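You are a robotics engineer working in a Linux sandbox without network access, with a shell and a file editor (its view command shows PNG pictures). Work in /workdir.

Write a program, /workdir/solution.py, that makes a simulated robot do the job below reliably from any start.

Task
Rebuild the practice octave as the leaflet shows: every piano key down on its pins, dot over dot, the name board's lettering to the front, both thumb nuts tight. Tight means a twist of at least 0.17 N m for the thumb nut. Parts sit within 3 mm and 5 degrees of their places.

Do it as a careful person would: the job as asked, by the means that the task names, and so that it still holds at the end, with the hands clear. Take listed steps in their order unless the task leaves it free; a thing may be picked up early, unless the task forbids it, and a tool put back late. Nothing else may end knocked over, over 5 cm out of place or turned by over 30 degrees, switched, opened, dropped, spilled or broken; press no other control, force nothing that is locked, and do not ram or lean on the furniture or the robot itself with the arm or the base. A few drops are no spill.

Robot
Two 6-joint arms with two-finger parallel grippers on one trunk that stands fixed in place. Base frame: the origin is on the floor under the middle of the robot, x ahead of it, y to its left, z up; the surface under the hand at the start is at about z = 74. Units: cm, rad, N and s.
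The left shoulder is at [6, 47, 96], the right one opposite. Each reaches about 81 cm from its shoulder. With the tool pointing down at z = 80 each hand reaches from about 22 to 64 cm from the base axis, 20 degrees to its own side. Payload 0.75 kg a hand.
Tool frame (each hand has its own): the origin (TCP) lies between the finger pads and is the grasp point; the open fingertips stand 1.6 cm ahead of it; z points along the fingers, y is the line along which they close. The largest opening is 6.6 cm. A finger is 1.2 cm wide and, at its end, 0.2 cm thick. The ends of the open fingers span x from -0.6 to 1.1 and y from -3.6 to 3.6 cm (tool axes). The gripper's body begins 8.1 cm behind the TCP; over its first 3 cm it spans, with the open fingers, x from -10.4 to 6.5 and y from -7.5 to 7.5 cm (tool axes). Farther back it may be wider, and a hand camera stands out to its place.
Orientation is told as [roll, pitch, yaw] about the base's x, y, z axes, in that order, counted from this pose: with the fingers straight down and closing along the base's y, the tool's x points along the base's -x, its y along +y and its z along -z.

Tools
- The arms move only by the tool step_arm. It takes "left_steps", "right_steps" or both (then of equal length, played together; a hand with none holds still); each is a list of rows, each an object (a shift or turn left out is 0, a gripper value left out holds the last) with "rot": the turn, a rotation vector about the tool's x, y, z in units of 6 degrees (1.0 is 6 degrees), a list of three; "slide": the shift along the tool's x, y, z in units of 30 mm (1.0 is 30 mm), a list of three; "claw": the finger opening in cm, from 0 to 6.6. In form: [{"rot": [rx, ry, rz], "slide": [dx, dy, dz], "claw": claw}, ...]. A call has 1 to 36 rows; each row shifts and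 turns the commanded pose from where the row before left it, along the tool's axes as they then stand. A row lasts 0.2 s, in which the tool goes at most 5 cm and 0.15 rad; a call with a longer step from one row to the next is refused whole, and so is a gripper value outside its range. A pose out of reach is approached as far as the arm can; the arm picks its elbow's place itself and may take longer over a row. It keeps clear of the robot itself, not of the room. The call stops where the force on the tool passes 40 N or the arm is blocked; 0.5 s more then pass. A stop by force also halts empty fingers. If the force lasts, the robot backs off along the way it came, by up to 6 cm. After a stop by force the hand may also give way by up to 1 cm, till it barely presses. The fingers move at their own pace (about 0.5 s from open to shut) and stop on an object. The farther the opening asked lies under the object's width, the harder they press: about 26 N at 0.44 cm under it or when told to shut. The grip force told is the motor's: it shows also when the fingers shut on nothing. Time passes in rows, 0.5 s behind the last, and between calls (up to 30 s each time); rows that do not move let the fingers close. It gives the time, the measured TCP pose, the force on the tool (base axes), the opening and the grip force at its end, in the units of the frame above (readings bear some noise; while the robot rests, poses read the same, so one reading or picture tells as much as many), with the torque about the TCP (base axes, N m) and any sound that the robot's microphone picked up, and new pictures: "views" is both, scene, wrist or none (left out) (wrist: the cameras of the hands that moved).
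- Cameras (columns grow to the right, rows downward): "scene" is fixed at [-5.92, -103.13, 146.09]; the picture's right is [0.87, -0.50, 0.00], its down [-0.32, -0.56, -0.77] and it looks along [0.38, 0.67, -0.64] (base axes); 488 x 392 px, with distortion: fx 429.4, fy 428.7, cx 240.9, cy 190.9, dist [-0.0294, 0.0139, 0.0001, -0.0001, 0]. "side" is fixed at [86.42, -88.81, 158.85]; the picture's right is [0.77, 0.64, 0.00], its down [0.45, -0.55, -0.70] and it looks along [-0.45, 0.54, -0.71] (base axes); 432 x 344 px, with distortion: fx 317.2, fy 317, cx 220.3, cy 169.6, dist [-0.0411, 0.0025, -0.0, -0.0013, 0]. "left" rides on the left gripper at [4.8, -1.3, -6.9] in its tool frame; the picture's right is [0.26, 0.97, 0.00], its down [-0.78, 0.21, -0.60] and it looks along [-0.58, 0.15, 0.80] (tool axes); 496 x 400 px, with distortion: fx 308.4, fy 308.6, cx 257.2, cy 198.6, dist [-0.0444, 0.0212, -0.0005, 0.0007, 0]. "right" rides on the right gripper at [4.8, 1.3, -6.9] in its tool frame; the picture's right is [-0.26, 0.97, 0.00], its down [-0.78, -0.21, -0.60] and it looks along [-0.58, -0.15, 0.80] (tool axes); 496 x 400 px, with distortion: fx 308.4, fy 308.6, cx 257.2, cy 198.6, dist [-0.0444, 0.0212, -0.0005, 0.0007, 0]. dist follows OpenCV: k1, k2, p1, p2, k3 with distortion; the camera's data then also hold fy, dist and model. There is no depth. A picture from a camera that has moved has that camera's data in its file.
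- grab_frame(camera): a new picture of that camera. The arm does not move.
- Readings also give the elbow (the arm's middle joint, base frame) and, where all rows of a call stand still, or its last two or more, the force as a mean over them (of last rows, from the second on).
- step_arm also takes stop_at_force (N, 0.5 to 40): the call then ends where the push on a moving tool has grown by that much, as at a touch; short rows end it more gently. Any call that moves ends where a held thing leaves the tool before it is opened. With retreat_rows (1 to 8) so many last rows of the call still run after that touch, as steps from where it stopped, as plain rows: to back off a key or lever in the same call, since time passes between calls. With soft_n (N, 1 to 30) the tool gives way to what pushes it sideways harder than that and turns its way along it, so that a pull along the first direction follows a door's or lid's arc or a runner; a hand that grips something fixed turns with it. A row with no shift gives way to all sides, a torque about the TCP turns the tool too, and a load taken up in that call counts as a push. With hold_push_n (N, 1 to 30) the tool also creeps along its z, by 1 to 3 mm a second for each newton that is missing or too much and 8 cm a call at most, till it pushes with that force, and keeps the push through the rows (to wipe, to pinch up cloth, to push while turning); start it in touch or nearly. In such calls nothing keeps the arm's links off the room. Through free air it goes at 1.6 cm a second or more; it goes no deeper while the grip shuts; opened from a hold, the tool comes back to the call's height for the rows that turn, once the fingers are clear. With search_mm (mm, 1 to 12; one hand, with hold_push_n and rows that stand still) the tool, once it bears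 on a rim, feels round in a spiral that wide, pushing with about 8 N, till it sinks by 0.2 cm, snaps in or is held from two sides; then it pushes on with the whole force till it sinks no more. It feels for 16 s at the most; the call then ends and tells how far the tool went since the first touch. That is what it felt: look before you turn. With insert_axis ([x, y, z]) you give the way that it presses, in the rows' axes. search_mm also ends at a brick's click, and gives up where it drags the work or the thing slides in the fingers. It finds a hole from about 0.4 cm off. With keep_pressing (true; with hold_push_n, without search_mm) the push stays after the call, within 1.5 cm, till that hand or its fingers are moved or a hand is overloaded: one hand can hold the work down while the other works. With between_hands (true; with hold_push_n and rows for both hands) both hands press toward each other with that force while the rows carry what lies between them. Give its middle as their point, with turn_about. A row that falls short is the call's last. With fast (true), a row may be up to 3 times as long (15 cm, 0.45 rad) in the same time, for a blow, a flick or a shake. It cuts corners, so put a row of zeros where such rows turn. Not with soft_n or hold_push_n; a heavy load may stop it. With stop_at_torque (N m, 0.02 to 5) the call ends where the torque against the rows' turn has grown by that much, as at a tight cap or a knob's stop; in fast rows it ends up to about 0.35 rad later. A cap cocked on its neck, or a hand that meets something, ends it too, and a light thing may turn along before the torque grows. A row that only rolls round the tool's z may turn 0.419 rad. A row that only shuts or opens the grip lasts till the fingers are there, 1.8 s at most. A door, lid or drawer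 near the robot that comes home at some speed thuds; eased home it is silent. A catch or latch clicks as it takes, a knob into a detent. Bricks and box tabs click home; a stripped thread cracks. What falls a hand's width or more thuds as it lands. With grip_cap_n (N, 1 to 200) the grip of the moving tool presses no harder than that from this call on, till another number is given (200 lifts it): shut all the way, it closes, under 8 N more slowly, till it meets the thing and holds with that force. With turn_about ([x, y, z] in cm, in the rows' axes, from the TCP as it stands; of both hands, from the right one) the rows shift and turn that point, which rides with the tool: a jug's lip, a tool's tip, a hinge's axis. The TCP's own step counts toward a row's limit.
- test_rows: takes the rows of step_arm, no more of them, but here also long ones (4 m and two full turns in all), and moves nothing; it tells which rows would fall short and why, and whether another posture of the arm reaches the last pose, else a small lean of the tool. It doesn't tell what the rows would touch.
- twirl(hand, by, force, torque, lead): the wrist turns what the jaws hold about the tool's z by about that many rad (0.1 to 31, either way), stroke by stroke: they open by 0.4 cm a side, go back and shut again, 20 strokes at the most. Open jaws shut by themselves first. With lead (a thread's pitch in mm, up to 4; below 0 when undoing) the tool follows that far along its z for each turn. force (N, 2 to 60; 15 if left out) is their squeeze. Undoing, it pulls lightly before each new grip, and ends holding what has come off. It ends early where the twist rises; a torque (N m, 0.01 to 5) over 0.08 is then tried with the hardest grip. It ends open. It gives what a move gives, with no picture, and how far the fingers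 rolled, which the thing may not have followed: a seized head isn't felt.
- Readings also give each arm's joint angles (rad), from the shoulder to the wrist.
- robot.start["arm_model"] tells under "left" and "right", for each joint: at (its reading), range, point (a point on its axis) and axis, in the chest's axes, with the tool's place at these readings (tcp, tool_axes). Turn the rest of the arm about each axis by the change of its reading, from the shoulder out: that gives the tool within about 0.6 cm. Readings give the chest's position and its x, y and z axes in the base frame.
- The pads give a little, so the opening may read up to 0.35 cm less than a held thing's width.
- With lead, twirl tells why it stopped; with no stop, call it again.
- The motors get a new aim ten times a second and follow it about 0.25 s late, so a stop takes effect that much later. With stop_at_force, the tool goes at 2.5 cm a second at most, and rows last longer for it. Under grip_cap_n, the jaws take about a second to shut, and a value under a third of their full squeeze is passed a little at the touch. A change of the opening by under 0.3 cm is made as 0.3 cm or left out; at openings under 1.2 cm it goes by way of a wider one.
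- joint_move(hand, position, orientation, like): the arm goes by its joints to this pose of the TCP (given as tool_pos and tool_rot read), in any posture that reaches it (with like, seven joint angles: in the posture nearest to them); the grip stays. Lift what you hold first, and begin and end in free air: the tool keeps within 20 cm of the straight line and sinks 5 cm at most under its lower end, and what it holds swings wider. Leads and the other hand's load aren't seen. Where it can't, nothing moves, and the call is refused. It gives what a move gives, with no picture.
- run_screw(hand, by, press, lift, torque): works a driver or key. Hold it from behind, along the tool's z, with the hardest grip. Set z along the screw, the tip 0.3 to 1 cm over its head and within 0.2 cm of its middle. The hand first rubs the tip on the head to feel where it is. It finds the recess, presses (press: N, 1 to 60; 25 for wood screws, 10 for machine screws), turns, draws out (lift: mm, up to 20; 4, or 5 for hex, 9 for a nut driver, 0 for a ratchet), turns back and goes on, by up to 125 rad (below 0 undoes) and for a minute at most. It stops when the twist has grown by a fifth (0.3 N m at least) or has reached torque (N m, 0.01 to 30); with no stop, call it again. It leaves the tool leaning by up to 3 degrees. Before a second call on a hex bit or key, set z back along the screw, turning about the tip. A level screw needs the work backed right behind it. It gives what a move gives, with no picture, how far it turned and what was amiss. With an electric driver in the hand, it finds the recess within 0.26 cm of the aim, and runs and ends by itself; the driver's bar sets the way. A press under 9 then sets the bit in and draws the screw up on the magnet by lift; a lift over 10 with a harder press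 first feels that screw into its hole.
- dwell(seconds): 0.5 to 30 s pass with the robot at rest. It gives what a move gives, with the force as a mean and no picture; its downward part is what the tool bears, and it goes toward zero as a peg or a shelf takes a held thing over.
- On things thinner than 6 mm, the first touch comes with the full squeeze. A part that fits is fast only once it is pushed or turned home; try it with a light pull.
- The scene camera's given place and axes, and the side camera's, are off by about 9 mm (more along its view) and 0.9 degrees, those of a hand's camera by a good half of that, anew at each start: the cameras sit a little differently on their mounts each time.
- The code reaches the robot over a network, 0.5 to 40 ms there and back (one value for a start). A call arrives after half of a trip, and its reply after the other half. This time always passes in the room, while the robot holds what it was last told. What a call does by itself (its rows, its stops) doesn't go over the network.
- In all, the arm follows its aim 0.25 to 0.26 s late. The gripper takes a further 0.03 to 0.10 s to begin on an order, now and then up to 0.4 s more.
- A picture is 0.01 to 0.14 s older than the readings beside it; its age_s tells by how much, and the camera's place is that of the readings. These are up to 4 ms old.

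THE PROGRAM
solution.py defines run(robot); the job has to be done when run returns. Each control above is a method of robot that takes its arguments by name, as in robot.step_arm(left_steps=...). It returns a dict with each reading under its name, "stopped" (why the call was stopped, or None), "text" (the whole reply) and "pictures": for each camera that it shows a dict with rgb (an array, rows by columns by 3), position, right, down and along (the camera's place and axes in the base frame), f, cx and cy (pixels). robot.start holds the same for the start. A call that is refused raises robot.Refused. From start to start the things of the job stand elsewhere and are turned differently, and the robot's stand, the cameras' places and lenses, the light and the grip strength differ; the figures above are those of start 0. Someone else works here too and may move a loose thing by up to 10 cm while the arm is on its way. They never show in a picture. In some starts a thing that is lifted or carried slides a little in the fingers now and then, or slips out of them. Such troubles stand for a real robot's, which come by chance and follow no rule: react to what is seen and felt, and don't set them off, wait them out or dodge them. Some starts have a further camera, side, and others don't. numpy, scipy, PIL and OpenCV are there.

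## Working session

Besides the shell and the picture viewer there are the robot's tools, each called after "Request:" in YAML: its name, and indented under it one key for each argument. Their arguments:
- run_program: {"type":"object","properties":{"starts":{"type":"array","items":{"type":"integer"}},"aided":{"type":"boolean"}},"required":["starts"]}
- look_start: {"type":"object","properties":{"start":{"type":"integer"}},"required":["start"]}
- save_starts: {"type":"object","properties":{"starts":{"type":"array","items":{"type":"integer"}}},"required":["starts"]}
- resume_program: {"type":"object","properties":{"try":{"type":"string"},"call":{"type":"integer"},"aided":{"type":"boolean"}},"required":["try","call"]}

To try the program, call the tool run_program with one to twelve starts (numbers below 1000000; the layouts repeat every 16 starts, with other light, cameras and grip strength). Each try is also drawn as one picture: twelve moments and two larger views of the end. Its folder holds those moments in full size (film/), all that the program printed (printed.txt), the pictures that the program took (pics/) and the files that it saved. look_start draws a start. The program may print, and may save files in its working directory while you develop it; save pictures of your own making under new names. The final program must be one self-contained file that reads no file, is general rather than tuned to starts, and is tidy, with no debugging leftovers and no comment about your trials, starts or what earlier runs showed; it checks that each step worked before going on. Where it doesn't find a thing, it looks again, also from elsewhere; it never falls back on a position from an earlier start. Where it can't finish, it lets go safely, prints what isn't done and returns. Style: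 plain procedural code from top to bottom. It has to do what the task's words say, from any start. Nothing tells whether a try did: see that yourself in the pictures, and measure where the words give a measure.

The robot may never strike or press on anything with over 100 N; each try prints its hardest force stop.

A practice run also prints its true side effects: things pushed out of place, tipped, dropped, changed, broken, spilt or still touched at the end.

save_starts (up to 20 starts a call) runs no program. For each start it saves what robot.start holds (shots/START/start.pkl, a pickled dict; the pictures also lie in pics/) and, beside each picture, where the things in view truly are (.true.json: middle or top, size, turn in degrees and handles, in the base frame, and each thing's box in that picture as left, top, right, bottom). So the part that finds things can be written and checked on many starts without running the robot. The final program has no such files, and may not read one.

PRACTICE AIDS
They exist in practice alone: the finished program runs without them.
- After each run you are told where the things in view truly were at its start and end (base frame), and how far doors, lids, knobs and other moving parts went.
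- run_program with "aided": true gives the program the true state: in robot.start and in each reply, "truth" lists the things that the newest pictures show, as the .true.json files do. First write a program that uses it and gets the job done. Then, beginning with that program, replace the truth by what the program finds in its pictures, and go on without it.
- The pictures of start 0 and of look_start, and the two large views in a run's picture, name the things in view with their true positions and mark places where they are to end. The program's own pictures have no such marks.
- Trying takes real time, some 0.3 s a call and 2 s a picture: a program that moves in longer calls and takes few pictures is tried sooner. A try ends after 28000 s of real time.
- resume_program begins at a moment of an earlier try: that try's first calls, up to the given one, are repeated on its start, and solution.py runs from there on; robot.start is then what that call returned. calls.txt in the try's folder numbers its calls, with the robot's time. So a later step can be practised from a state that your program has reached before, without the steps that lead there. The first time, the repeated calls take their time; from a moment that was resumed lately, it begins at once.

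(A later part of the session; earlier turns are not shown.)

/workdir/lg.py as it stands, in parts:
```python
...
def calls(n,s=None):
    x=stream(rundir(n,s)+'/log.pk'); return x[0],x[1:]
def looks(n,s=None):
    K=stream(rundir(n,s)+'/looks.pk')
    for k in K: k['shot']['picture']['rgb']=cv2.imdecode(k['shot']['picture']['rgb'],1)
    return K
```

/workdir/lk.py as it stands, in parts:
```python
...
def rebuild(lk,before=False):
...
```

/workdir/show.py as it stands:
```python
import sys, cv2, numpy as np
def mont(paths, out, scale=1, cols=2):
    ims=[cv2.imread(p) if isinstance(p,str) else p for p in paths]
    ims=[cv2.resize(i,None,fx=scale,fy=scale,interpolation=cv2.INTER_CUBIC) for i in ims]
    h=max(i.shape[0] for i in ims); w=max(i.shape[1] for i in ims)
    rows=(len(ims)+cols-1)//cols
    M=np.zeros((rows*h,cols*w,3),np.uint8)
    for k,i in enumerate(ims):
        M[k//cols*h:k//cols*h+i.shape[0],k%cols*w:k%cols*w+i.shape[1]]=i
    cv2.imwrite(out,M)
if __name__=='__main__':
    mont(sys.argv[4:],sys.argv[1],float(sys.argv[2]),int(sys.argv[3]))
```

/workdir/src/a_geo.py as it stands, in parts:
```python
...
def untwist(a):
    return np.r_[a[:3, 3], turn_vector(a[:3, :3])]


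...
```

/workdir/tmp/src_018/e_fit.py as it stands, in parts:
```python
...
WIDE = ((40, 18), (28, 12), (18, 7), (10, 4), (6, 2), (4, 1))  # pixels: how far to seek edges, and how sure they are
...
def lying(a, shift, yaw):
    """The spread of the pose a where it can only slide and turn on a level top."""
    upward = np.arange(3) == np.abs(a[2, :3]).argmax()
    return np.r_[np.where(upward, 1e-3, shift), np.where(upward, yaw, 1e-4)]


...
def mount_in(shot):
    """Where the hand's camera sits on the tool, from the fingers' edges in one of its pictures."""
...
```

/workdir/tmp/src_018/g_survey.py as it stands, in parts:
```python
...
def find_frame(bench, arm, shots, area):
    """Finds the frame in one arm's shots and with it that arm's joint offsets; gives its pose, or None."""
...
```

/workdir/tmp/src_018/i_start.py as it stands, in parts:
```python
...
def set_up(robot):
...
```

Request:
run_program:
  starts: [32,33,34,35,36,37,38,39]
  aided: true

```text
start 32: the program ran to its end; ended at 73 s after 38 calls; force stops 0; side effects: none; picture: runs/018_start32/film.png
truly, at the start (base frame, cm): red dot piano key middle [34.3, -47.0, 74.9], turned -85.0 degrees; orange dot piano key middle [37.2, 6.7, 74.9], turned -91.0 degrees; yellow dot piano key middle [32.8, -57.8, 74.9], turned -92.0 degrees; green dot piano key middle [33.0, -7.0, 74.9], turned -89.0 degrees; teal dot piano key middle [33.5, 16.4, 74.9], turned -92.0 degrees; blue dot piano key middle [33.9, -71.8, 74.9], turned -61.0 degrees; purple dot piano key middle [29.0, 0.6, 74.9], turned -91.0 degrees; pink dot piano key middle [34.5, -52.1, 74.9], turned -90.0 degrees; black piano key middle [36.6, 11.0, 75.5], turned -90.0 degrees; black piano key middle [34.3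, -3.2, 75.5], turned -90.0 degrees; black piano key middle [34.1, -39.8, 75.5], turned -89.0 degrees; black piano key middle [36.0, -62.2, 75.5], turned -90.0 degrees; black piano key middle [34.1, 22.9, 75.5], turned -80.0 degrees; cheek block middle [54.9, -34.6, 76.2], turned 14.0 degrees; cheek block middle [62.0, -51.5, 76.2], turned 170.0 degrees; front strip middle [58.0, -2.3, 75.1], turned -88.0 degrees
truly, at the end (base frame, cm): red dot piano key middle [34.3, -47.0, 74.9], turned -85.0 degrees; orange dot piano key middle [37.2, 6.7, 74.9], turned -91.0 degrees; yellow dot piano key middle [32.8, -57.8, 74.9], turned -92.0 degrees; green dot piano key middle [33.0, -7.0, 74.9], turned -89.0 degrees; teal dot piano key middle [33.5, 16.4, 74.9], turned -92.0 degrees; blue dot piano key middle [33.9, -71.8, 74.9], turned -61.0 degrees; purple dot piano key middle [29.0, 0.6, 74.9], turned -91.0 degrees; pink dot piano key middle [34.5, -52.1, 74.9], turned -90.0 degrees; black piano key middle [36.6, 11.0, 75.5], turned -90.0 degrees; black piano key middle [34.3, -3.2, 75.5], turned -90.0 degrees; black piano key middle [34.1, -39.8, 75.5], turned -89.0 degrees; black piano key middle [36.0, -62.2, 75.5], turned -90.0 degrees; black piano key middle [34.1, 22.9, 75.5], turned -80.0 degrees; cheek block middle [54.9, -34.6, 76.2], turned 14.0 degrees; cheek block middle [62.0, -51.5, 76.2], turned 170.0 degrees; front strip middle [58.0, -2.3, 75.1], turned -88.0 degrees
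Traceback (most recent call last):
  File "solution.py", line 2050, in run
    try: _run(_L)
         ~~~~^^^^
  File "solution.py", line 1971, in run
    survey(bench)
    ~~~~~~^^^^^^^
  File "solution.py", line 1280, in survey
    shots = calibrate(bench)
  File "solution.py", line 1264, in calibrate
    raise Setback("the frame is not in sight")
<run_path>.Setback: the frame is not in sight

start 33: the program ran to its end; ended at 116 s after 49 calls; force stops 0; side effects: none; picture: runs/018_start33/film.png
truly, at the start (base frame, cm): red dot piano key middle [34.9, -36.5, 74.9], turned -86.0 degrees; orange dot piano key middle [37.0, 16.3, 74.9], turned -90.0 degrees; yellow dot piano key middle [38.2, -47.7, 74.9], turned -82.0 degrees; green dot piano key middle [40.9, -0.1, 74.9], turned -91.0 degrees; teal dot piano key middle [35.6, 28.2, 74.9], turned -90.0 degrees; blue dot piano key middle [42.1, -61.2, 74.9], turned -91.0 degrees; purple dot piano key middle [36.6, 11.8, 74.9], turned -87.0 degrees; pink dot piano key middle [38.1, -41.7, 74.9], turned -92.0 degrees; black piano key middle [37.5, 23.3, 75.5], turned -83.0 degrees; black piano key middle [38.6, 6.0, 75.5], turned -89.0 degrees; black piano key middle [41.9, -31.7, 75.5], turned -89.0 degrees; black piano key middle [44.7, -54.6, 75.5], turned 89.0 degrees; black piano key middle [36.4, 33.2, 75.5], turned -84.0 degrees; cheek block middle [67.6, 6.4, 76.2], turned 163.0 degrees; cheek block middle [58.3, -28.8, 76.2], turned 161.0 degrees; front strip middle [56.0, 17.0, 75.1], turned -91.0 degrees
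truly, at the end (base frame, cm): red dot piano key middle [34.9, -36.5, 74.9], turned -86.0 degrees; orange dot piano key middle [37.0, 16.3, 74.9], turned -90.0 degrees; yellow dot piano key middle [38.2, -47.7, 74.9], turned -82.0 degrees; green dot piano key middle [40.9, -0.1, 74.9], turned -91.0 degrees; teal dot piano key middle [35.6, 28.2, 74.9], turned -90.0 degrees; blue dot piano key middle [42.1, -61.2, 74.9], turned -91.0 degrees; purple dot piano key middle [36.6, 11.8, 74.9], turned -87.0 degrees; pink dot piano key middle [38.1, -41.7, 74.9], turned -92.0 degrees; black piano key middle [37.5, 23.3, 75.5], turned -83.0 degrees; black piano key middle [38.6, 6.0, 75.5], turned -89.0 degrees; black piano key middle [41.9, -31.7, 75.5], turned -89.0 degrees; black piano key middle [44.7, -54.6, 75.5], turned 89.0 degrees; black piano key middle [36.4, 33.2, 75.5], turned -84.0 degrees; cheek block middle [67.6, 6.4, 76.2], turned 163.0 degrees; cheek block middle [58.3, -28.8, 76.2], turned 161.0 degrees; front strip middle [56.0, 17.0, 75.1], turned -91.0 degrees
Traceback (most recent call last):
  File "solution.py", line 2050, in run
    try: _run(_L)
         ~~~~^^^^
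  File "solution.py", line 1974, in run
    persist(bench, 3, bring_frame_near)
    ~~~~~~~^^^^^^^^^^^^^^^^^^^^^^^^^^^^
  File "solution.py", line 1960, in persist
    if step(bench, *arguments):
       ~~~~^^^^^^^^^^^^^^^^^^^
  File "solution.py", line 1934, in bring_frame_near
    shift_frame(bench, shift)
    ~~~~~~~~~~~^^^^^^^^^^^^^^
  File "solution.py", line 1700, in shift_frame
    seek_frame(bench)
    ~~~~~~~~~~^^^^^^^
  File "solution.py", line 1316, in seek_frame
    shots = [shot for turned in (0, -0.8, 0.8) for shot in view(bench, arm, middle, heading(arm, middle) + turned, distance)]
                                                           ~~~~^^^^^^^^^^^^^^^^^^^^^^^^^^^^^^^^^^^^^^^^^^^^^^^^^^^^^^^^^^^^^
TypeError: view() takes 4 positional arguments but 5 were given

start 34: the program ran to its end; ended at 119 s after 49 calls; force stops 0; side effects: none; picture: runs/018_start34/film.png
truly, at the start (base frame, cm): red dot piano key middle [34.1, -37.5, 74.9], turned -93.0 degrees; orange dot piano key middle [36.7, 17.9, 74.9], turned -93.0 degrees; yellow dot piano key middle [43.2, -46.2, 74.9], turned -89.0 degrees; green dot piano key middle [38.0, 1.5, 74.9], turned -84.0 degrees; teal dot piano key middle [39.2, 26.7, 74.9], turned -87.0 degrees; blue dot piano key middle [38.0, -57.5, 74.9], turned -90.0 degrees; purple dot piano key middle [37.4, 11.8, 74.9], turned -91.0 degrees; pink dot piano key middle [35.9, -42.0, 74.9], turned -91.0 degrees; black piano key middle [37.3, 21.9, 75.5], turned -90.0 degrees; black piano key middle [39.4, 6.8, 75.5], turned -90.0 degrees; black piano key middle [36.5, -33.3, 75.5], turned -90.0 degrees; black piano key middle [32.3, -51.0, 75.5], turned -90.0 degrees; black piano key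 middle [32.9, 34.9, 75.5], turned -94.0 degrees; cheek block middle [61.7, -20.7, 76.2], turned -158.0 degrees; cheek block middle [60.3, -4.4, 76.2], turned 35.0 degrees; front strip middle [68.1, 25.9, 75.1], turned 69.0 degrees
truly, at the end (base frame, cm): red dot piano key middle [34.1, -37.5, 74.9], turned -93.0 degrees; orange dot piano key middle [36.7, 17.9, 74.9], turned -93.0 degrees; yellow dot piano key middle [43.2, -46.2, 74.9], turned -89.0 degrees; green dot piano key middle [38.0, 1.5, 74.9], turned -84.0 degrees; teal dot piano key middle [39.2, 26.7, 74.9], turned -87.0 degrees; blue dot piano key middle [38.0, -57.5, 74.9], turned -90.0 degrees; purple dot piano key middle [37.4, 11.8, 74.9], turned -91.0 degrees; pink dot piano key middle [35.9, -42.0, 74.9], turned -91.0 degrees; black piano key middle [37.3, 21.9, 75.5], turned -90.0 degrees; black piano key middle [39.4, 6.8, 75.5], turned -90.0 degrees; black piano key middle [36.5, -33.3, 75.5], turned -90.0 degrees; black piano key middle [32.3, -51.0, 75.5], turned -90.0 degrees; black piano key middle [32.9, 34.9, 75.5], turned -94.0 degrees; cheek block middle [61.7, -20.7, 76.2], turned -158.0 degrees; cheek block middle [60.3, -4.4, 76.2], turned 35.0 degrees; front strip middle [68.1, 25.9, 75.1], turned 69.0 degrees
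Traceback (most recent call last):
  File "solution.py", line 2050, in run
    try: _run(_L)
         ~~~~^^^^
  File "solution.py", line 1974, in run
    persist(bench, 3, bring_frame_near)
    ~~~~~~~^^^^^^^^^^^^^^^^^^^^^^^^^^^^
  File "solution.py", line 1960, in persist
    if step(bench, *arguments):
       ~~~~^^^^^^^^^^^^^^^^^^^
  File "solution.py", line 1934, in bring_frame_near
    shift_frame(bench, shift)
    ~~~~~~~~~~~^^^^^^^^^^^^^^
  File "solution.py", line 1700, in shift_frame
    seek_frame(bench)
    ~~~~~~~~~~^^^^^^^
  File "solution.py", line 1316, in seek_frame
    shots = [shot for turned in (0, -0.8, 0.8) for shot in view(bench, arm, middle, heading(arm, middle) + turned, distance)]
                                                           ~~~~^^^^^^^^^^^^^^^^^^^^^^^^^^^^^^^^^^^^^^^^^^^^^^^^^^^^^^^^^^^^^
TypeError: view() takes 4 positional arguments but 5 were given

start 35: the program ran to its end; ended at 114 s after 49 calls; force stops 0; side effects: none; picture: runs/018_start35/film.png
truly, at the start (base frame, cm): red dot piano key middle [37.3, -35.9, 74.9], turned -86.0 degrees; orange dot piano key middle [41.6, 16.7, 74.9], turned -90.0 degrees; yellow dot piano key middle [40.7, -46.2, 74.9], turned -85.0 degrees; green dot piano key middle [41.1, 1.2, 74.9], turned -91.0 degrees; teal dot piano key middle [43.6, 27.3, 74.9], turned -96.0 degrees; blue dot piano key middle [46.2, -57.6, 74.9], turned -92.0 degrees; purple dot piano key middle [35.4, 11.7, 74.9], turned -94.0 degrees; pink dot piano key middle [35.1, -40.7, 74.9], turned -90.0 degrees; black piano key middle [39.3, 22.3, 75.5], turned -88.0 degrees; black piano key middle [45.2, 5.9, 75.5], turned -94.0 degrees; black piano key middle [39.0, -30.6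, 75.5], turned -95.0 degrees; black piano key middle [38.0, -51.8, 75.5], turned -95.0 degrees; black piano key middle [44.1, 36.0, 75.5], turned -79.0 degrees; cheek block middle [61.6, -8.2, 76.2], turned 85.0 degrees; cheek block middle [61.5, -24.7, 76.2], turned 78.0 degrees; front strip middle [68.3, 20.4, 75.1], turned -64.0 degrees
truly, at the end (base frame, cm): red dot piano key middle [37.3, -35.9, 74.9], turned -86.0 degrees; orange dot piano key middle [41.6, 16.7, 74.9], turned -90.0 degrees; yellow dot piano key middle [40.7, -46.2, 74.9], turned -85.0 degrees; green dot piano key middle [41.1, 1.2, 74.9], turned -91.0 degrees; teal dot piano key middle [43.6, 27.3, 74.9], turned -96.0 degrees; blue dot piano key middle [46.2, -57.6, 74.9], turned -92.0 degrees; purple dot piano key middle [35.4, 11.7, 74.9], turned -94.0 degrees; pink dot piano key middle [35.1, -40.7, 74.9], turned -90.0 degrees; black piano key middle [39.3, 22.3, 75.5], turned -88.0 degrees; black piano key middle [45.2, 5.9, 75.5], turned -94.0 degrees; black piano key middle [39.0, -30.6, 75.5], turned -95.0 degrees; black piano key middle [38.0, -51.8, 75.5], turned -95.0 degrees; black piano key middle [44.1, 36.0, 75.5], turned -79.0 degrees; cheek block middle [61.6, -8.2, 76.2], turned 85.0 degrees; cheek block middle [61.5, -24.7, 76.2], turned 78.0 degrees; front strip middle [68.3, 20.4, 75.1], turned -64.0 degrees
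Traceback (most recent call last):
  File "solution.py", line 2050, in run
    try: _run(_L)
         ~~~~^^^^
  File "solution.py", line 1974, in run
    persist(bench, 3, bring_frame_near)
    ~~~~~~~^^^^^^^^^^^^^^^^^^^^^^^^^^^^
  File "solution.py", line 1960, in persist
    if step(bench, *arguments):
       ~~~~^^^^^^^^^^^^^^^^^^^
  File "solution.py", line 1934, in bring_frame_near
    shift_frame(bench, shift)
    ~~~~~~~~~~~^^^^^^^^^^^^^^
  File "solution.py", line 1700, in shift_frame
    seek_frame(bench)
    ~~~~~~~~~~^^^^^^^
  File "solution.py", line 1316, in seek_frame
    shots = [shot for turned in (0, -0.8, 0.8) for shot in view(bench, arm, middle, heading(arm, middle) + turned, distance)]
                                                           ~~~~^^^^^^^^^^^^^^^^^^^^^^^^^^^^^^^^^^^^^^^^^^^^^^^^^^^^^^^^^^^^^
TypeError: view() takes 4 positional arguments but 5 were given

start 36: the program ran to its end; ended at 117 s after 50 calls; force stops 0; side effects: none; picture: runs/018_start36/film.png
truly, at the start (base frame, cm): red dot piano key middle [36.6, -25.3, 74.9], turned -90.0 degrees; orange dot piano key middle [39.3, 27.3, 74.9], turned -89.0 degrees; yellow dot piano key middle [40.0, -36.8, 74.9], turned -93.0 degrees; green dot piano key middle [34.8, 12.0, 74.9], turned -94.0 degrees; teal dot piano key middle [38.4, 38.0, 74.9], turned -91.0 degrees; blue dot piano key middle [37.6, -49.1, 74.9], turned -80.0 degrees; purple dot piano key middle [33.8, 21.0, 74.9], turned -87.0 degrees; pink dot piano key middle [34.8, -30.8, 74.9], turned -92.0 degrees; black piano key middle [38.5, 33.2, 75.5], turned -97.0 degrees; black piano key middle [39.4, 16.8, 75.5], turned -90.0 degrees; black piano key middle [33.4, -20.9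, 75.5], turned -88.0 degrees; black piano key middle [31.4, -42.6, 75.5], turned -92.0 degrees; black piano key middle [38.8, 45.7, 75.5], turned 98.0 degrees; cheek block middle [61.8, -14.8, 76.2], turned -4.0 degrees; front strip middle [58.3, 22.7, 75.1], turned -93.0 degrees; name board middle [69.4, 23.9, 75.7], turned -107.0 degrees
truly, at the end (base frame, cm): red dot piano key middle [36.6, -25.3, 74.9], turned -90.0 degrees; orange dot piano key middle [39.3, 27.3, 74.9], turned -89.0 degrees; yellow dot piano key middle [40.0, -36.8, 74.9], turned -93.0 degrees; green dot piano key middle [34.8, 12.0, 74.9], turned -94.0 degrees; teal dot piano key middle [38.4, 38.0, 74.9], turned -91.0 degrees; blue dot piano key middle [37.6, -49.1, 74.9], turned -80.0 degrees; purple dot piano key middle [33.8, 21.0, 74.9], turned -87.0 degrees; pink dot piano key middle [34.8, -30.8, 74.9], turned -92.0 degrees; black piano key middle [38.5, 33.2, 75.5], turned -97.0 degrees; black piano key middle [39.4, 16.8, 75.5], turned -90.0 degrees; black piano key middle [33.4, -20.9, 75.5], turned -88.0 degrees; black piano key middle [31.4, -42.6, 75.5], turned -92.0 degrees; black piano key middle [38.8, 45.7, 75.5], turned 98.0 degrees; cheek block middle [63.6, 0.6, 76.2], turned 47.0 degrees; cheek block middle [61.8, -14.8, 76.2], turned -4.0 degrees; front strip middle [58.3, 22.7, 75.1], turned -93.0 degrees
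Traceback (most recent call last):
  File "solution.py", line 2050, in run
    try: _run(_L)
         ~~~~^^^^
  File "solution.py", line 1974, in run
    persist(bench, 3, bring_frame_near)
    ~~~~~~~^^^^^^^^^^^^^^^^^^^^^^^^^^^^
  File "solution.py", line 1960, in persist
    if step(bench, *arguments):
       ~~~~^^^^^^^^^^^^^^^^^^^
  File "solution.py", line 1934, in bring_frame_near
    shift_frame(bench, shift)
    ~~~~~~~~~~~^^^^^^^^^^^^^^
  File "solution.py", line 1700, in shift_frame
    seek_frame(bench)
    ~~~~~~~~~~^^^^^^^
  File "solution.py", line 1316, in seek_frame
    shots = [shot for turned in (0, -0.8, 0.8) for shot in view(bench, arm, middle, heading(arm, middle) + turned, distance)]
                                                           ~~~~^^^^^^^^^^^^^^^^^^^^^^^^^^^^^^^^^^^^^^^^^^^^^^^^^^^^^^^^^^^^^
TypeError: view() takes 4 positional arguments but 5 were given

start 37: the program ran to its end; ended at 118 s after 51 calls; force stops 0; side effects: none; picture: runs/018_start37/film.png
truly, at the start (base frame, cm): red dot piano key middle [38.8, -35.6, 74.9], turned -88.0 degrees; orange dot piano key middle [39.6, 15.7, 74.9], turned -90.0 degrees; yellow dot piano key middle [37.4, -46.0, 74.9], turned -88.0 degrees; green dot piano key middle [39.4, 2.4, 74.9], turned -86.0 degrees; teal dot piano key middle [35.9, 27.5, 74.9], turned -96.0 degrees; blue dot piano key middle [34.8, -55.8, 74.9], turned -89.0 degrees; purple dot piano key middle [38.0, 11.8, 74.9], turned -90.0 degrees; pink dot piano key middle [37.5, -40.7, 74.9], turned -90.0 degrees; black piano key middle [38.4, 21.4, 75.5], turned -84.0 degrees; black piano key middle [41.0, 6.7, 75.5], turned -89.0 degrees; black piano key middle [47.8, -30.2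, 75.5], turned -87.0 degrees; black piano key middle [39.4, -51.4, 75.5], turned -87.0 degrees; black piano key middle [46.6, 35.0, 75.5], turned -83.0 degrees; cheek block middle [62.6, -6.4, 76.2], turned -150.0 degrees; cheek block middle [63.6, -21.1, 76.2], turned 48.0 degrees; front strip middle [55.6, 17.3, 75.1], turned -86.0 degrees
truly, at the end (base frame, cm): red dot piano key middle [38.8, -35.6, 74.9], turned -88.0 degrees; orange dot piano key middle [39.6, 15.7, 74.9], turned -90.0 degrees; yellow dot piano key middle [37.4, -46.0, 74.9], turned -88.0 degrees; green dot piano key middle [39.4, 2.4, 74.9], turned -86.0 degrees; teal dot piano key middle [35.9, 27.5, 74.9], turned -96.0 degrees; blue dot piano key middle [34.8, -55.8, 74.9], turned -89.0 degrees; purple dot piano key middle [38.0, 11.8, 74.9], turned -90.0 degrees; pink dot piano key middle [37.5, -40.7, 74.9], turned -90.0 degrees; black piano key middle [38.4, 21.4, 75.5], turned -84.0 degrees; black piano key middle [41.0, 6.7, 75.5], turned -89.0 degrees; black piano key middle [47.8, -30.2, 75.5], turned -87.0 degrees; black piano key middle [39.4, -51.4, 75.5], turned -87.0 degrees; black piano key middle [46.6, 35.0, 75.5], turned -83.0 degrees; cheek block middle [62.6, -6.4, 76.2], turned -150.0 degrees; cheek block middle [63.6, -21.1, 76.2], turned 48.0 degrees; front strip middle [55.6, 17.3, 75.1], turned -86.0 degrees
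Traceback (most recent call last):
  File "solution.py", line 2050, in run
    try: _run(_L)
         ~~~~^^^^
  File "solution.py", line 1974, in run
    persist(bench, 3, bring_frame_near)
    ~~~~~~~^^^^^^^^^^^^^^^^^^^^^^^^^^^^
  File "solution.py", line 1960, in persist
    if step(bench, *arguments):
       ~~~~^^^^^^^^^^^^^^^^^^^
  File "solution.py", line 1934, in bring_frame_near
    shift_frame(bench, shift)
    ~~~~~~~~~~~^^^^^^^^^^^^^^
  File "solution.py", line 1700, in shift_frame
    seek_frame(bench)
    ~~~~~~~~~~^^^^^^^
  File "solution.py", line 1316, in seek_frame
    shots = [shot for turned in (0, -0.8, 0.8) for shot in view(bench, arm, middle, heading(arm, middle) + turned, distance)]
                                                           ~~~~^^^^^^^^^^^^^^^^^^^^^^^^^^^^^^^^^^^^^^^^^^^^^^^^^^^^^^^^^^^^^
TypeError: view() takes 4 positional arguments but 5 were given

start 38: the program ran to its end; ended at 115 s after 49 calls; force stops 0; side effects: none; picture: runs/018_start38/film.png
truly, at the start (base frame, cm): red dot piano key middle [34.6, -36.8, 74.9], turned -96.0 degrees; orange dot piano key middle [37.4, 18.1, 74.9], turned -89.0 degrees; yellow dot piano key middle [37.2, -48.2, 74.9], turned -91.0 degrees; green dot piano key middle [36.5, 0.9, 74.9], turned -91.0 degrees; teal dot piano key middle [38.0, 27.5, 74.9], turned -90.0 degrees; blue dot piano key middle [39.5, -57.3, 74.9], turned -94.0 degrees; purple dot piano key middle [41.1, 11.0, 74.9], turned -88.0 degrees; pink dot piano key middle [35.8, -42.3, 74.9], turned -91.0 degrees; black piano key middle [38.7, 23.0, 75.5], turned -91.0 degrees; black piano key middle [39.2, 5.7, 75.5], turned -83.0 degrees; black piano key middle [44.6, -30.0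, 75.5], turned -89.0 degrees; black piano key middle [39.5, -52.0, 75.5], turned -91.0 degrees; black piano key middle [50.8, 32.6, 75.5], turned -96.0 degrees; cheek block middle [62.0, -9.3, 76.2], turned 22.0 degrees; cheek block middle [67.5, -51.8, 76.2], turned -80.0 degrees; front strip middle [32.8, 39.3, 75.1], turned 179.0 degrees
truly, at the end (base frame, cm): red dot piano key middle [34.6, -36.8, 74.9], turned -96.0 degrees; orange dot piano key middle [37.4, 18.1, 74.9], turned -89.0 degrees; yellow dot piano key middle [37.2, -48.2, 74.9], turned -91.0 degrees; green dot piano key middle [36.5, 0.9, 74.9], turned -91.0 degrees; teal dot piano key middle [38.0, 27.5, 74.9], turned -90.0 degrees; blue dot piano key middle [39.5, -57.3, 74.9], turned -94.0 degrees; purple dot piano key middle [41.1, 11.0, 74.9], turned -88.0 degrees; pink dot piano key middle [35.8, -42.3, 74.9], turned -91.0 degrees; black piano key middle [38.7, 23.0, 75.5], turned -91.0 degrees; black piano key middle [39.2, 5.7, 75.5], turned -83.0 degrees; black piano key middle [44.6, -30.0, 75.5], turned -89.0 degrees; black piano key middle [39.5, -52.0, 75.5], turned -91.0 degrees; black piano key middle [50.8, 32.6, 75.5], turned -96.0 degrees; cheek block middle [62.0, -9.3, 76.2], turned 22.0 degrees; cheek block middle [67.5, -51.8, 76.2], turned -80.0 degrees; front strip middle [32.8, 39.3, 75.1], turned 179.0 degrees
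Traceback (most recent call last):
  File "solution.py", line 2050, in run
    try: _run(_L)
         ~~~~^^^^
  File "solution.py", line 1974, in run
    persist(bench, 3, bring_frame_near)
    ~~~~~~~^^^^^^^^^^^^^^^^^^^^^^^^^^^^
  File "solution.py", line 1960, in persist
    if step(bench, *arguments):
       ~~~~^^^^^^^^^^^^^^^^^^^
  File "solution.py", line 1934, in bring_frame_near
    shift_frame(bench, shift)
    ~~~~~~~~~~~^^^^^^^^^^^^^^
  File "solution.py", line 1700, in shift_frame
    seek_frame(bench)
    ~~~~~~~~~~^^^^^^^
  File "solution.py", line 1316, in seek_frame
    shots = [shot for turned in (0, -0.8, 0.8) for shot in view(bench, arm, middle, heading(arm, middle) + turned, distance)]
                                                           ~~~~^^^^^^^^^^^^^^^^^^^^^^^^^^^^^^^^^^^^^^^^^^^^^^^^^^^^^^^^^^^^^
TypeError: view() takes 4 positional arguments but 5 were given

start 39: the program ran to its end; ended at 114 s after 49 calls; force stops 0; side effects: none; picture: runs/018_start39/film.png
truly, at the start (base frame, cm): red dot piano key middle [38.0, -36.5, 74.9], turned -90.0 degrees; orange dot piano key middle [35.1, 17.9, 74.9], turned -92.0 degrees; yellow dot piano key middle [39.3, -47.9, 74.9], turned -87.0 degrees; green dot piano key middle [34.2, 2.8, 74.9], turned -91.0 degrees; teal dot piano key middle [37.9, 26.4, 74.9], turned -90.0 degrees; blue dot piano key middle [37.8, -61.7, 74.9], turned -102.0 degrees; purple dot piano key middle [34.7, 11.7, 74.9], turned -95.0 degrees; pink dot piano key middle [38.3, -41.1, 74.9], turned -88.0 degrees; black piano key middle [39.4, 22.2, 75.5], turned -90.0 degrees; black piano key middle [39.4, 6.8, 75.5], turned -90.0 degrees; black piano key middle [37.3, -30.9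, 75.5], turned -89.0 degrees; black piano key middle [41.6, -53.6, 75.5], turned -91.0 degrees; black piano key middle [31.7, 36.2, 75.5], turned -86.0 degrees; cheek block middle [61.1, -3.9, 76.2], turned 135.0 degrees; cheek block middle [67.6, -30.5, 76.2], turned 0.0 degrees; front strip middle [55.0, 17.1, 75.1], turned -92.0 degrees
truly, at the end (base frame, cm): red dot piano key middle [38.0, -36.5, 74.9], turned -90.0 degrees; orange dot piano key middle [35.1, 17.9, 74.9], turned -92.0 degrees; yellow dot piano key middle [39.3, -47.9, 74.9], turned -87.0 degrees; green dot piano key middle [34.2, 2.8, 74.9], turned -91.0 degrees; teal dot piano key middle [37.9, 26.4, 74.9], turned -90.0 degrees; blue dot piano key middle [37.8, -61.7, 74.9], turned -102.0 degrees; purple dot piano key middle [34.7, 11.7, 74.9], turned -95.0 degrees; pink dot piano key middle [38.3, -41.1, 74.9], turned -88.0 degrees; black piano key middle [39.4, 22.2, 75.5], turned -90.0 degrees; black piano key middle [39.4, 6.8, 75.5], turned -90.0 degrees; black piano key middle [37.3, -30.9, 75.5], turned -89.0 degrees; black piano key middle [41.6, -53.6, 75.5], turned -91.0 degrees; black piano key middle [31.7, 36.2, 75.5], turned -86.0 degrees; cheek block middle [61.1, -3.9, 76.2], turned 135.0 degrees; cheek block middle [67.6, -30.5, 76.2], turned 0.0 degrees; front strip middle [55.0, 17.1, 75.1], turned -92.0 degrees
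Traceback (most recent call last):
  File "solution.py", line 2050, in run
    try: _run(_L)
         ~~~~^^^^
  File "solution.py", line 1974, in run
    persist(bench, 3, bring_frame_near)
    ~~~~~~~^^^^^^^^^^^^^^^^^^^^^^^^^^^^
  File "solution.py", line 1960, in persist
    if step(bench, *arguments):
       ~~~~^^^^^^^^^^^^^^^^^^^
  File "solution.py", line 1934, in bring_frame_near
    shift_frame(bench, shift)
    ~~~~~~~~~~~^^^^^^^^^^^^^^
  File "solution.py", line 1700, in shift_frame
    seek_frame(bench)
    ~~~~~~~~~~^^^^^^^
  File "solution.py", line 1316, in seek_frame
    shots = [shot for turned in (0, -0.8, 0.8) for shot in view(bench, arm, middle, heading(arm, middle) + turned, distance)]
                                                           ~~~~^^^^^^^^^^^^^^^^^^^^^^^^^^^^^^^^^^^^^^^^^^^^^^^^^^^^^^^^^^^^^
TypeError: view() takes 4 positional arguments but 5 were given
```

```bash
cd /workdir; sed -i 's/heading(arm, middle) + turned, distance)\]/heading(arm, middle) + turned, distance=distance)]/' src/i_start.py; cat dev.py lg.py; python - <<'EOF'
from lg import *
K=looks(18,32); print([(k['n'],k['shot']['arm']['side']) for k in K])
EOF
grep -h "dragged\|frame shift" runs/018_start*/notes.txt | cut -c1-170
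```

```text
import sys,os,pickle,glob,time
import __main__
for f in sorted(glob.glob('/workdir/src/*.py')): exec(compile(open(f).read(),f,'exec'))
from show import mont
from lg import load,bgr,survey_log
np.set_printoptions(precision=3,suppress=True,linewidth=170)
def campose(p): 
    return pose(p['position'],Rotation.from_matrix(np.array([p['right'],p['down'],p['along']]).T).as_matrix())
def overlay(pic,bodies,sought=None,scale=2,rot=True,masks=(),spacing=2.5,crop=None,up=np.array([0,0,-1.])):
    im=cv2.resize(bgr(pic,False),None,fx=scale,fy=scale,interpolation=cv2.INTER_CUBIC)
    s=find_edges(pic,bodies,range(len(bodies)) if sought is None else sought,3,up,spacing,masks)
    if len(s.flat):
        r,w=assign(s,np.zeros(len(s.flat)),1.0)
        c,rr=to_pixels(pic,s.flat)
        for a,b,ww in zip(c,rr,w): cv2.circle(im,(int((a+.5)*scale*16-8),int((b+.5)*scale*16-8)),10,(255,255,0) if ww>0.4 else (255,0,255),-1,cv2.LINE_AA,4)
    if crop: im=im[crop[1]*scale:crop[3]*scale,crop[0]*scale:crop[2]*scale]
    return cv2.rotate(im,cv2.ROTATE_180) if rot else im
Record.__module__='dev'

def shot_overlay(shot,things,scale=2,**k):
    shown,bodies=bodies_in(shot,things)
    if not shown: return cv2.resize(bgr(shot.picture),None,fx=scale,fy=scale)
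    return overlay(shot.picture,bodies,scale=scale,masks=masks_in(shot),up=camera_pose(shot)[2,:3],**k)
def note(*a): print(*a)
import pickle, glob, cv2, numpy as np
def load(n,s=None):
    d=glob.glob(f'/workdir/runs/{int(n):03d}_*'+('' if s is None else f'start{s}'))[0]
    return pickle.load(open(d+'/log.pkl','rb'))
def survey_log(s): return load(7 if s<8 else 8,s)
def bgr(p,rot=True):
    i=p['rgb'][...,::-1].copy()
    return cv2.rotate(i,cv2.ROTATE_180) if rot else i
def stream(path):
    out=[]
    with open(path,'rb') as f:
        while True:
            try: out.append(pickle.load(f))
            except EOFError: return out
def rundir(n,s=None): return glob.glob(f'/workdir/runs/{int(n):03d}_*'+('' if s in (None,'-') else f'start{s}'))[0]
def calls(n,s=None):
    x=stream(rundir(n,s)+'/log.pk'); return x[0],x[1:]
def looks(n,s=None):
    K=stream(rundir(n,s)+'/looks.pk')
    for k in K: k['shot']['picture']['rgb']=cv2.imdecode(k['shot']['picture']['rgb'],1)
    return K
[(3, 'right'), (5, 'right'), (7, 'right'), (9, 'right'), (11, 'right'), (13, 'right'), (15, 'right'), (17, 'right'), (19, 'right'), (21, 'right'), (24, 'left'), (26, 'left'), (28, 'left'), (30, 'left'), (32, 'left'), (34, 'left'), (36, 'left'), (38, 'left')]
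[38 t=72] frame shift [-2. -1.  0.] right 0
[46 t=112] dragged [-0.502  0.016 -0.   ] [-1.758 -1.089  0.03   0.007 -0.009 -0.006] [8.5, 4.1, 0.9]
[38 t=72] frame shift [-2. -1.  0.] right 0
[46 t=115] dragged [-0.464  0.053 -0.   ] [-1.972 -1.156  0.024  0.005 -0.007 -0.009] [4.1, 0.5, -0.5]
[38 t=73] frame shift [-1.5 -2.   0. ] right 0
[46 t=111] dragged [-0.09  -0.279  0.   ] [-1.621 -1.982  0.03   0.008 -0.005 -0.002] [1.7, 1.9, -0.2]
[38 t=72] frame shift [-1.5  1.   0. ] right 0
[47 t=113] dragged [-1.164  0.913 -0.   ] [-1.578  1.045  0.027 -0.011 -0.008 -0.01 ] [1.0, -4.2, -0.9]
[38 t=74] frame shift [-3. -1.  0.] right 0
[48 t=114] dragged [-0.627  0.204  0.   ] [-3.034 -1.31  -0.018 -0.001 -0.006 -0.009] [8.1, 2.0, 0.0]
[38 t=75] frame shift [-2. -1.  0.] right 0
[46 t=111] dragged [-0.296  0.106  0.   ] [-2.015 -1.192 -0.014  0.    -0.004 -0.007] [0.8, -1.6, -0.4]
[38 t=73] frame shift [-2.5 -1.   0. ] right 0
[46 t=110] dragged [-0.459  0.115 -0.   ] [-2.317 -1.137  0.034  0.002 -0.01  -0.005] [13.0, 6.5, 1.3]
```

```bash
cd /workdir; python lk.py 18 32 "[32,34,36,38]" 0.8 4 plain; cat > t_ff.py <<'EOF'
from dev import *
from lg import *
import dev
from lk import rebuild
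K=looks(sys.argv[1],sys.argv[2]); s,L=calls(sys.argv[1],sys.argv[2])
class R: start=s
bench=set_up(R); arm=bench.arms[1]
shots=[]
for k in K:
    if k['shot']['arm']['side']=='left':
        sh,_=rebuild(k); A=sh.arm; sh.arm=arm; shots.append(sh)
arm.mount=A.mount; arm.table_hue=A.table_hue; print(untwist(arm.mount),A.offsets)
for sh in shots[:5]: print(mount_in(sh))
f=K[-2]['things'][0]['pose']; print(untwist(f))
_r=dev.refine
def r(*a,**k):
    m=_r(*a,**k); x=m[bench.frame]; print(len(a[0]),round(x.share,2),round(x.overall,2),untwist(bench.frame.pose),arm.offsets); return m
dev.refine=r
print(dev.find_frame(bench,arm,shots[4:],[(v-7,v+7) for v in f[:2,3]]))
EOF
python t_ff.py 18 32
```

```text
[ 5.414 -1.441 -7.212 -0.547 -0.42   1.269] [ 0.001 -0.003 -0.    -0.074  0.007 -0.014]
[ 5.413 -1.454 -7.217 -0.548 -0.419  1.269]
[ 5.406 -1.457 -7.227 -0.547 -0.418  1.268]
[ 5.415 -1.441 -7.209 -0.547 -0.421  1.269]
[ 5.419 -1.44  -7.213 -0.547 -0.421  1.269]
[ 5.414 -1.441 -7.211 -0.547 -0.42   1.269]
[ 21.276 -24.572  74.     -0.     -0.      0.017]
1 0.09 0.15 [ 27.884 -26.069  74.      0.      0.     -0.101] [ 0.     0.01   0.004  0.051 -0.003  0.003]
1 0.06 0.08 [ 27.634 -20.846  74.      0.      0.     -0.366] [-0.     0.006  0.001  0.08  -0.01   0.011]
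1 0.07 0.08 [ 24.545 -20.477  74.      0.      0.     -0.384] [ 0.003 -0.011 -0.009 -0.054 -0.013  0.006]
1 0.21 0.22 [ 20.115 -23.068  74.      0.     -0.     -0.05 ] [ 0.001 -0.001 -0.001 -0.071 -0.001 -0.007]
None
```

View /workdir/tmp/a.png

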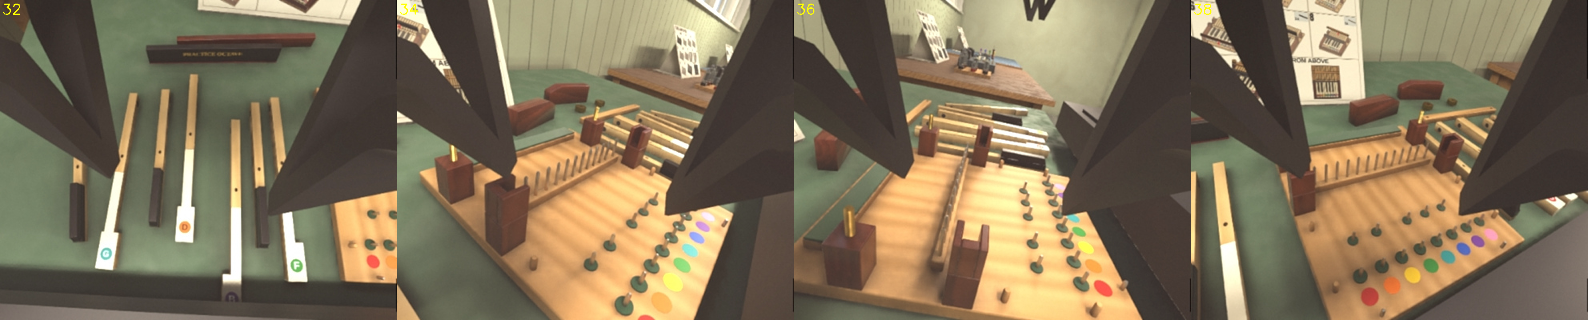

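```bash
cd /workdir; cat >> t_ff.py <<'EOF'
print('known pose')
f=K[10]['things'][0]['pose']; print(untwist(f))
for first in shots[5:]:
  for j3,j4 in ((0,0),(.06,0),(-.06,0)):
    arm.offsets=np.array([0,0,0,j3,j4,0.]); bench.frame.pose=f; first.slack=np.zeros(6)
    r([first],[bench.frame],{bench.frame:lying(f,2,0.05)},WIDE,[arm])
EOF
python t_ff.py 18 32 | tail -11
```

```text
known pose
[ 21.276 -24.572  74.     -0.     -0.      0.017]
1 0.57 0.6 [ 20.74  -25.495  74.     -0.     -0.     -0.015] [ 0.017 -0.003  0.    -0.077  0.008 -0.024]
1 0.57 0.6 [ 20.739 -25.495  74.     -0.     -0.     -0.015] [ 0.017 -0.003  0.    -0.077  0.008 -0.024]
1 0.57 0.6 [ 20.738 -25.495  74.     -0.     -0.     -0.015] [ 0.017 -0.003  0.    -0.077  0.008 -0.024]
1 0.54 0.55 [ 20.668 -25.405  74.     -0.     -0.     -0.011] [ 0.016 -0.004  0.001 -0.076  0.012 -0.03 ]
1 0.06 0.09 [ 22.848 -23.552  74.     -0.      0.     -0.048] [-0.004  0.012  0.001  0.076 -0.03   0.007]
1 0.54 0.55 [ 20.657 -25.405  74.     -0.     -0.     -0.011] [ 0.016 -0.004  0.001 -0.076  0.012 -0.03 ]
1 0.66 0.67 [ 20.763 -25.537  74.     -0.     -0.     -0.019] [ 0.017 -0.003 -0.    -0.077  0.007 -0.022]
1 0.66 0.67 [ 20.78  -25.534  74.     -0.     -0.     -0.019] [ 0.017 -0.003 -0.    -0.077  0.007 -0.022]
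1 0.66 0.67 [ 20.77  -25.536  74.     -0.     -0.     -0.019] [ 0.017 -0.003 -0.    -0.077  0.007 -0.022]
```

```bash
cd /workdir; python - <<'EOF'
from lg import *
s,L=calls(18,33)
print({k:(v if not isinstance(v,(dict,)) and len(str(v))<80 else type(v)) for k,v in s.items()})
print({k:(v if k!='rgb' else v.shape) for k,v in s['pictures']['left'].items()})
print(s['arm_model']['left']['point'])
EOF
python -c "import mujoco" 2>&1 | tail -1; python -c "import pybullet" 2>&1 | tail -1; cat rec.py; grep -c . runs/017_start20/notes.txt; tail -1 runs/017_start20/notes.txt
```

```text
{'stopped': None, 'text': <class 'str'>, 'time_s': 0.0, 'left_tool_pos': [40.46, 27.39, 104.82], 'left_tool_rot': [0.007, 0.01, 0.0], 'left_contact_force': [0.5, 0.4, 0.2], 'left_moment': [-0.04, -0.01, 0.03], 'left_grip_width': 6.59, 'left_grasp_force': 0.1, 'left_joint angles': [0.518, 0.134, 0.0, 1.442, -0.002, 1.58, 0.517], 'left_elbow': [14.6, 42.08, 124.92], 'right_tool_pos': [33.96, -9.85, 101.68], 'right_tool_rot': [-0.01, 0.011, 0.002], 'right_contact_force': [0.0, 0.0, 0.2], 'right_moment': [-0.02, 0.01, 0.03], 'right_grip_width': 6.59, 'right_grasp_force': 0.0, 'right_joint angles': [0.925, 0.386, 0.0, 1.182, 0.003, 1.59, 0.923], 'right_elbow': [16.11, -33.59, 121.59], 'chest position': [-0.0, -0.0, 96.02], 'chest axes': [[1.0, -0.0002, 0.0], [0.0002, 1.0, 0.0], [0.0, 0.0, 1.0]], 'truth': <class 'list'>, 'pictures': <class 'dict'>, 'arm_model': <class 'dict'>}
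{'position': array([ 35.63,  26.12, 111.75]), 'right': array([-0.2558,  0.9667,  0.0097]), 'down': array([0.7829, 0.2013, 0.5887]), 'along': array([ 0.5672,  0.1582, -0.8083]), 'f': 308.4, 'cx': 257.2, 'cy': 198.6, 'fy': 308.6, 'dist': array([-0.0444,  0.0212, -0.0005,  0.0007,  0.    ]), 'model': 'radial', 'age_s': 0.021, 'rgb': (400, 496, 3)}
[[6.0, 47.0, -4.8], [6.0, 47.0, 0.0], [6.0, 47.0, 0.0], [14.61, 42.09, 28.93], [31.99, 32.19, 28.84], [40.68, 27.24, 28.8], [40.56, 27.32, 18.33]]
ModuleNotFoundError: No module named 'pybullet'
class Record:
    def __init__(self, **fields):
        self.__dict__.update(fields)
413
[830 t=1552] cpu 142.89
```

```bash
cd /workdir; python -c "import mujoco; print(mujoco.__version__)"
```

```text
3.10.0
```

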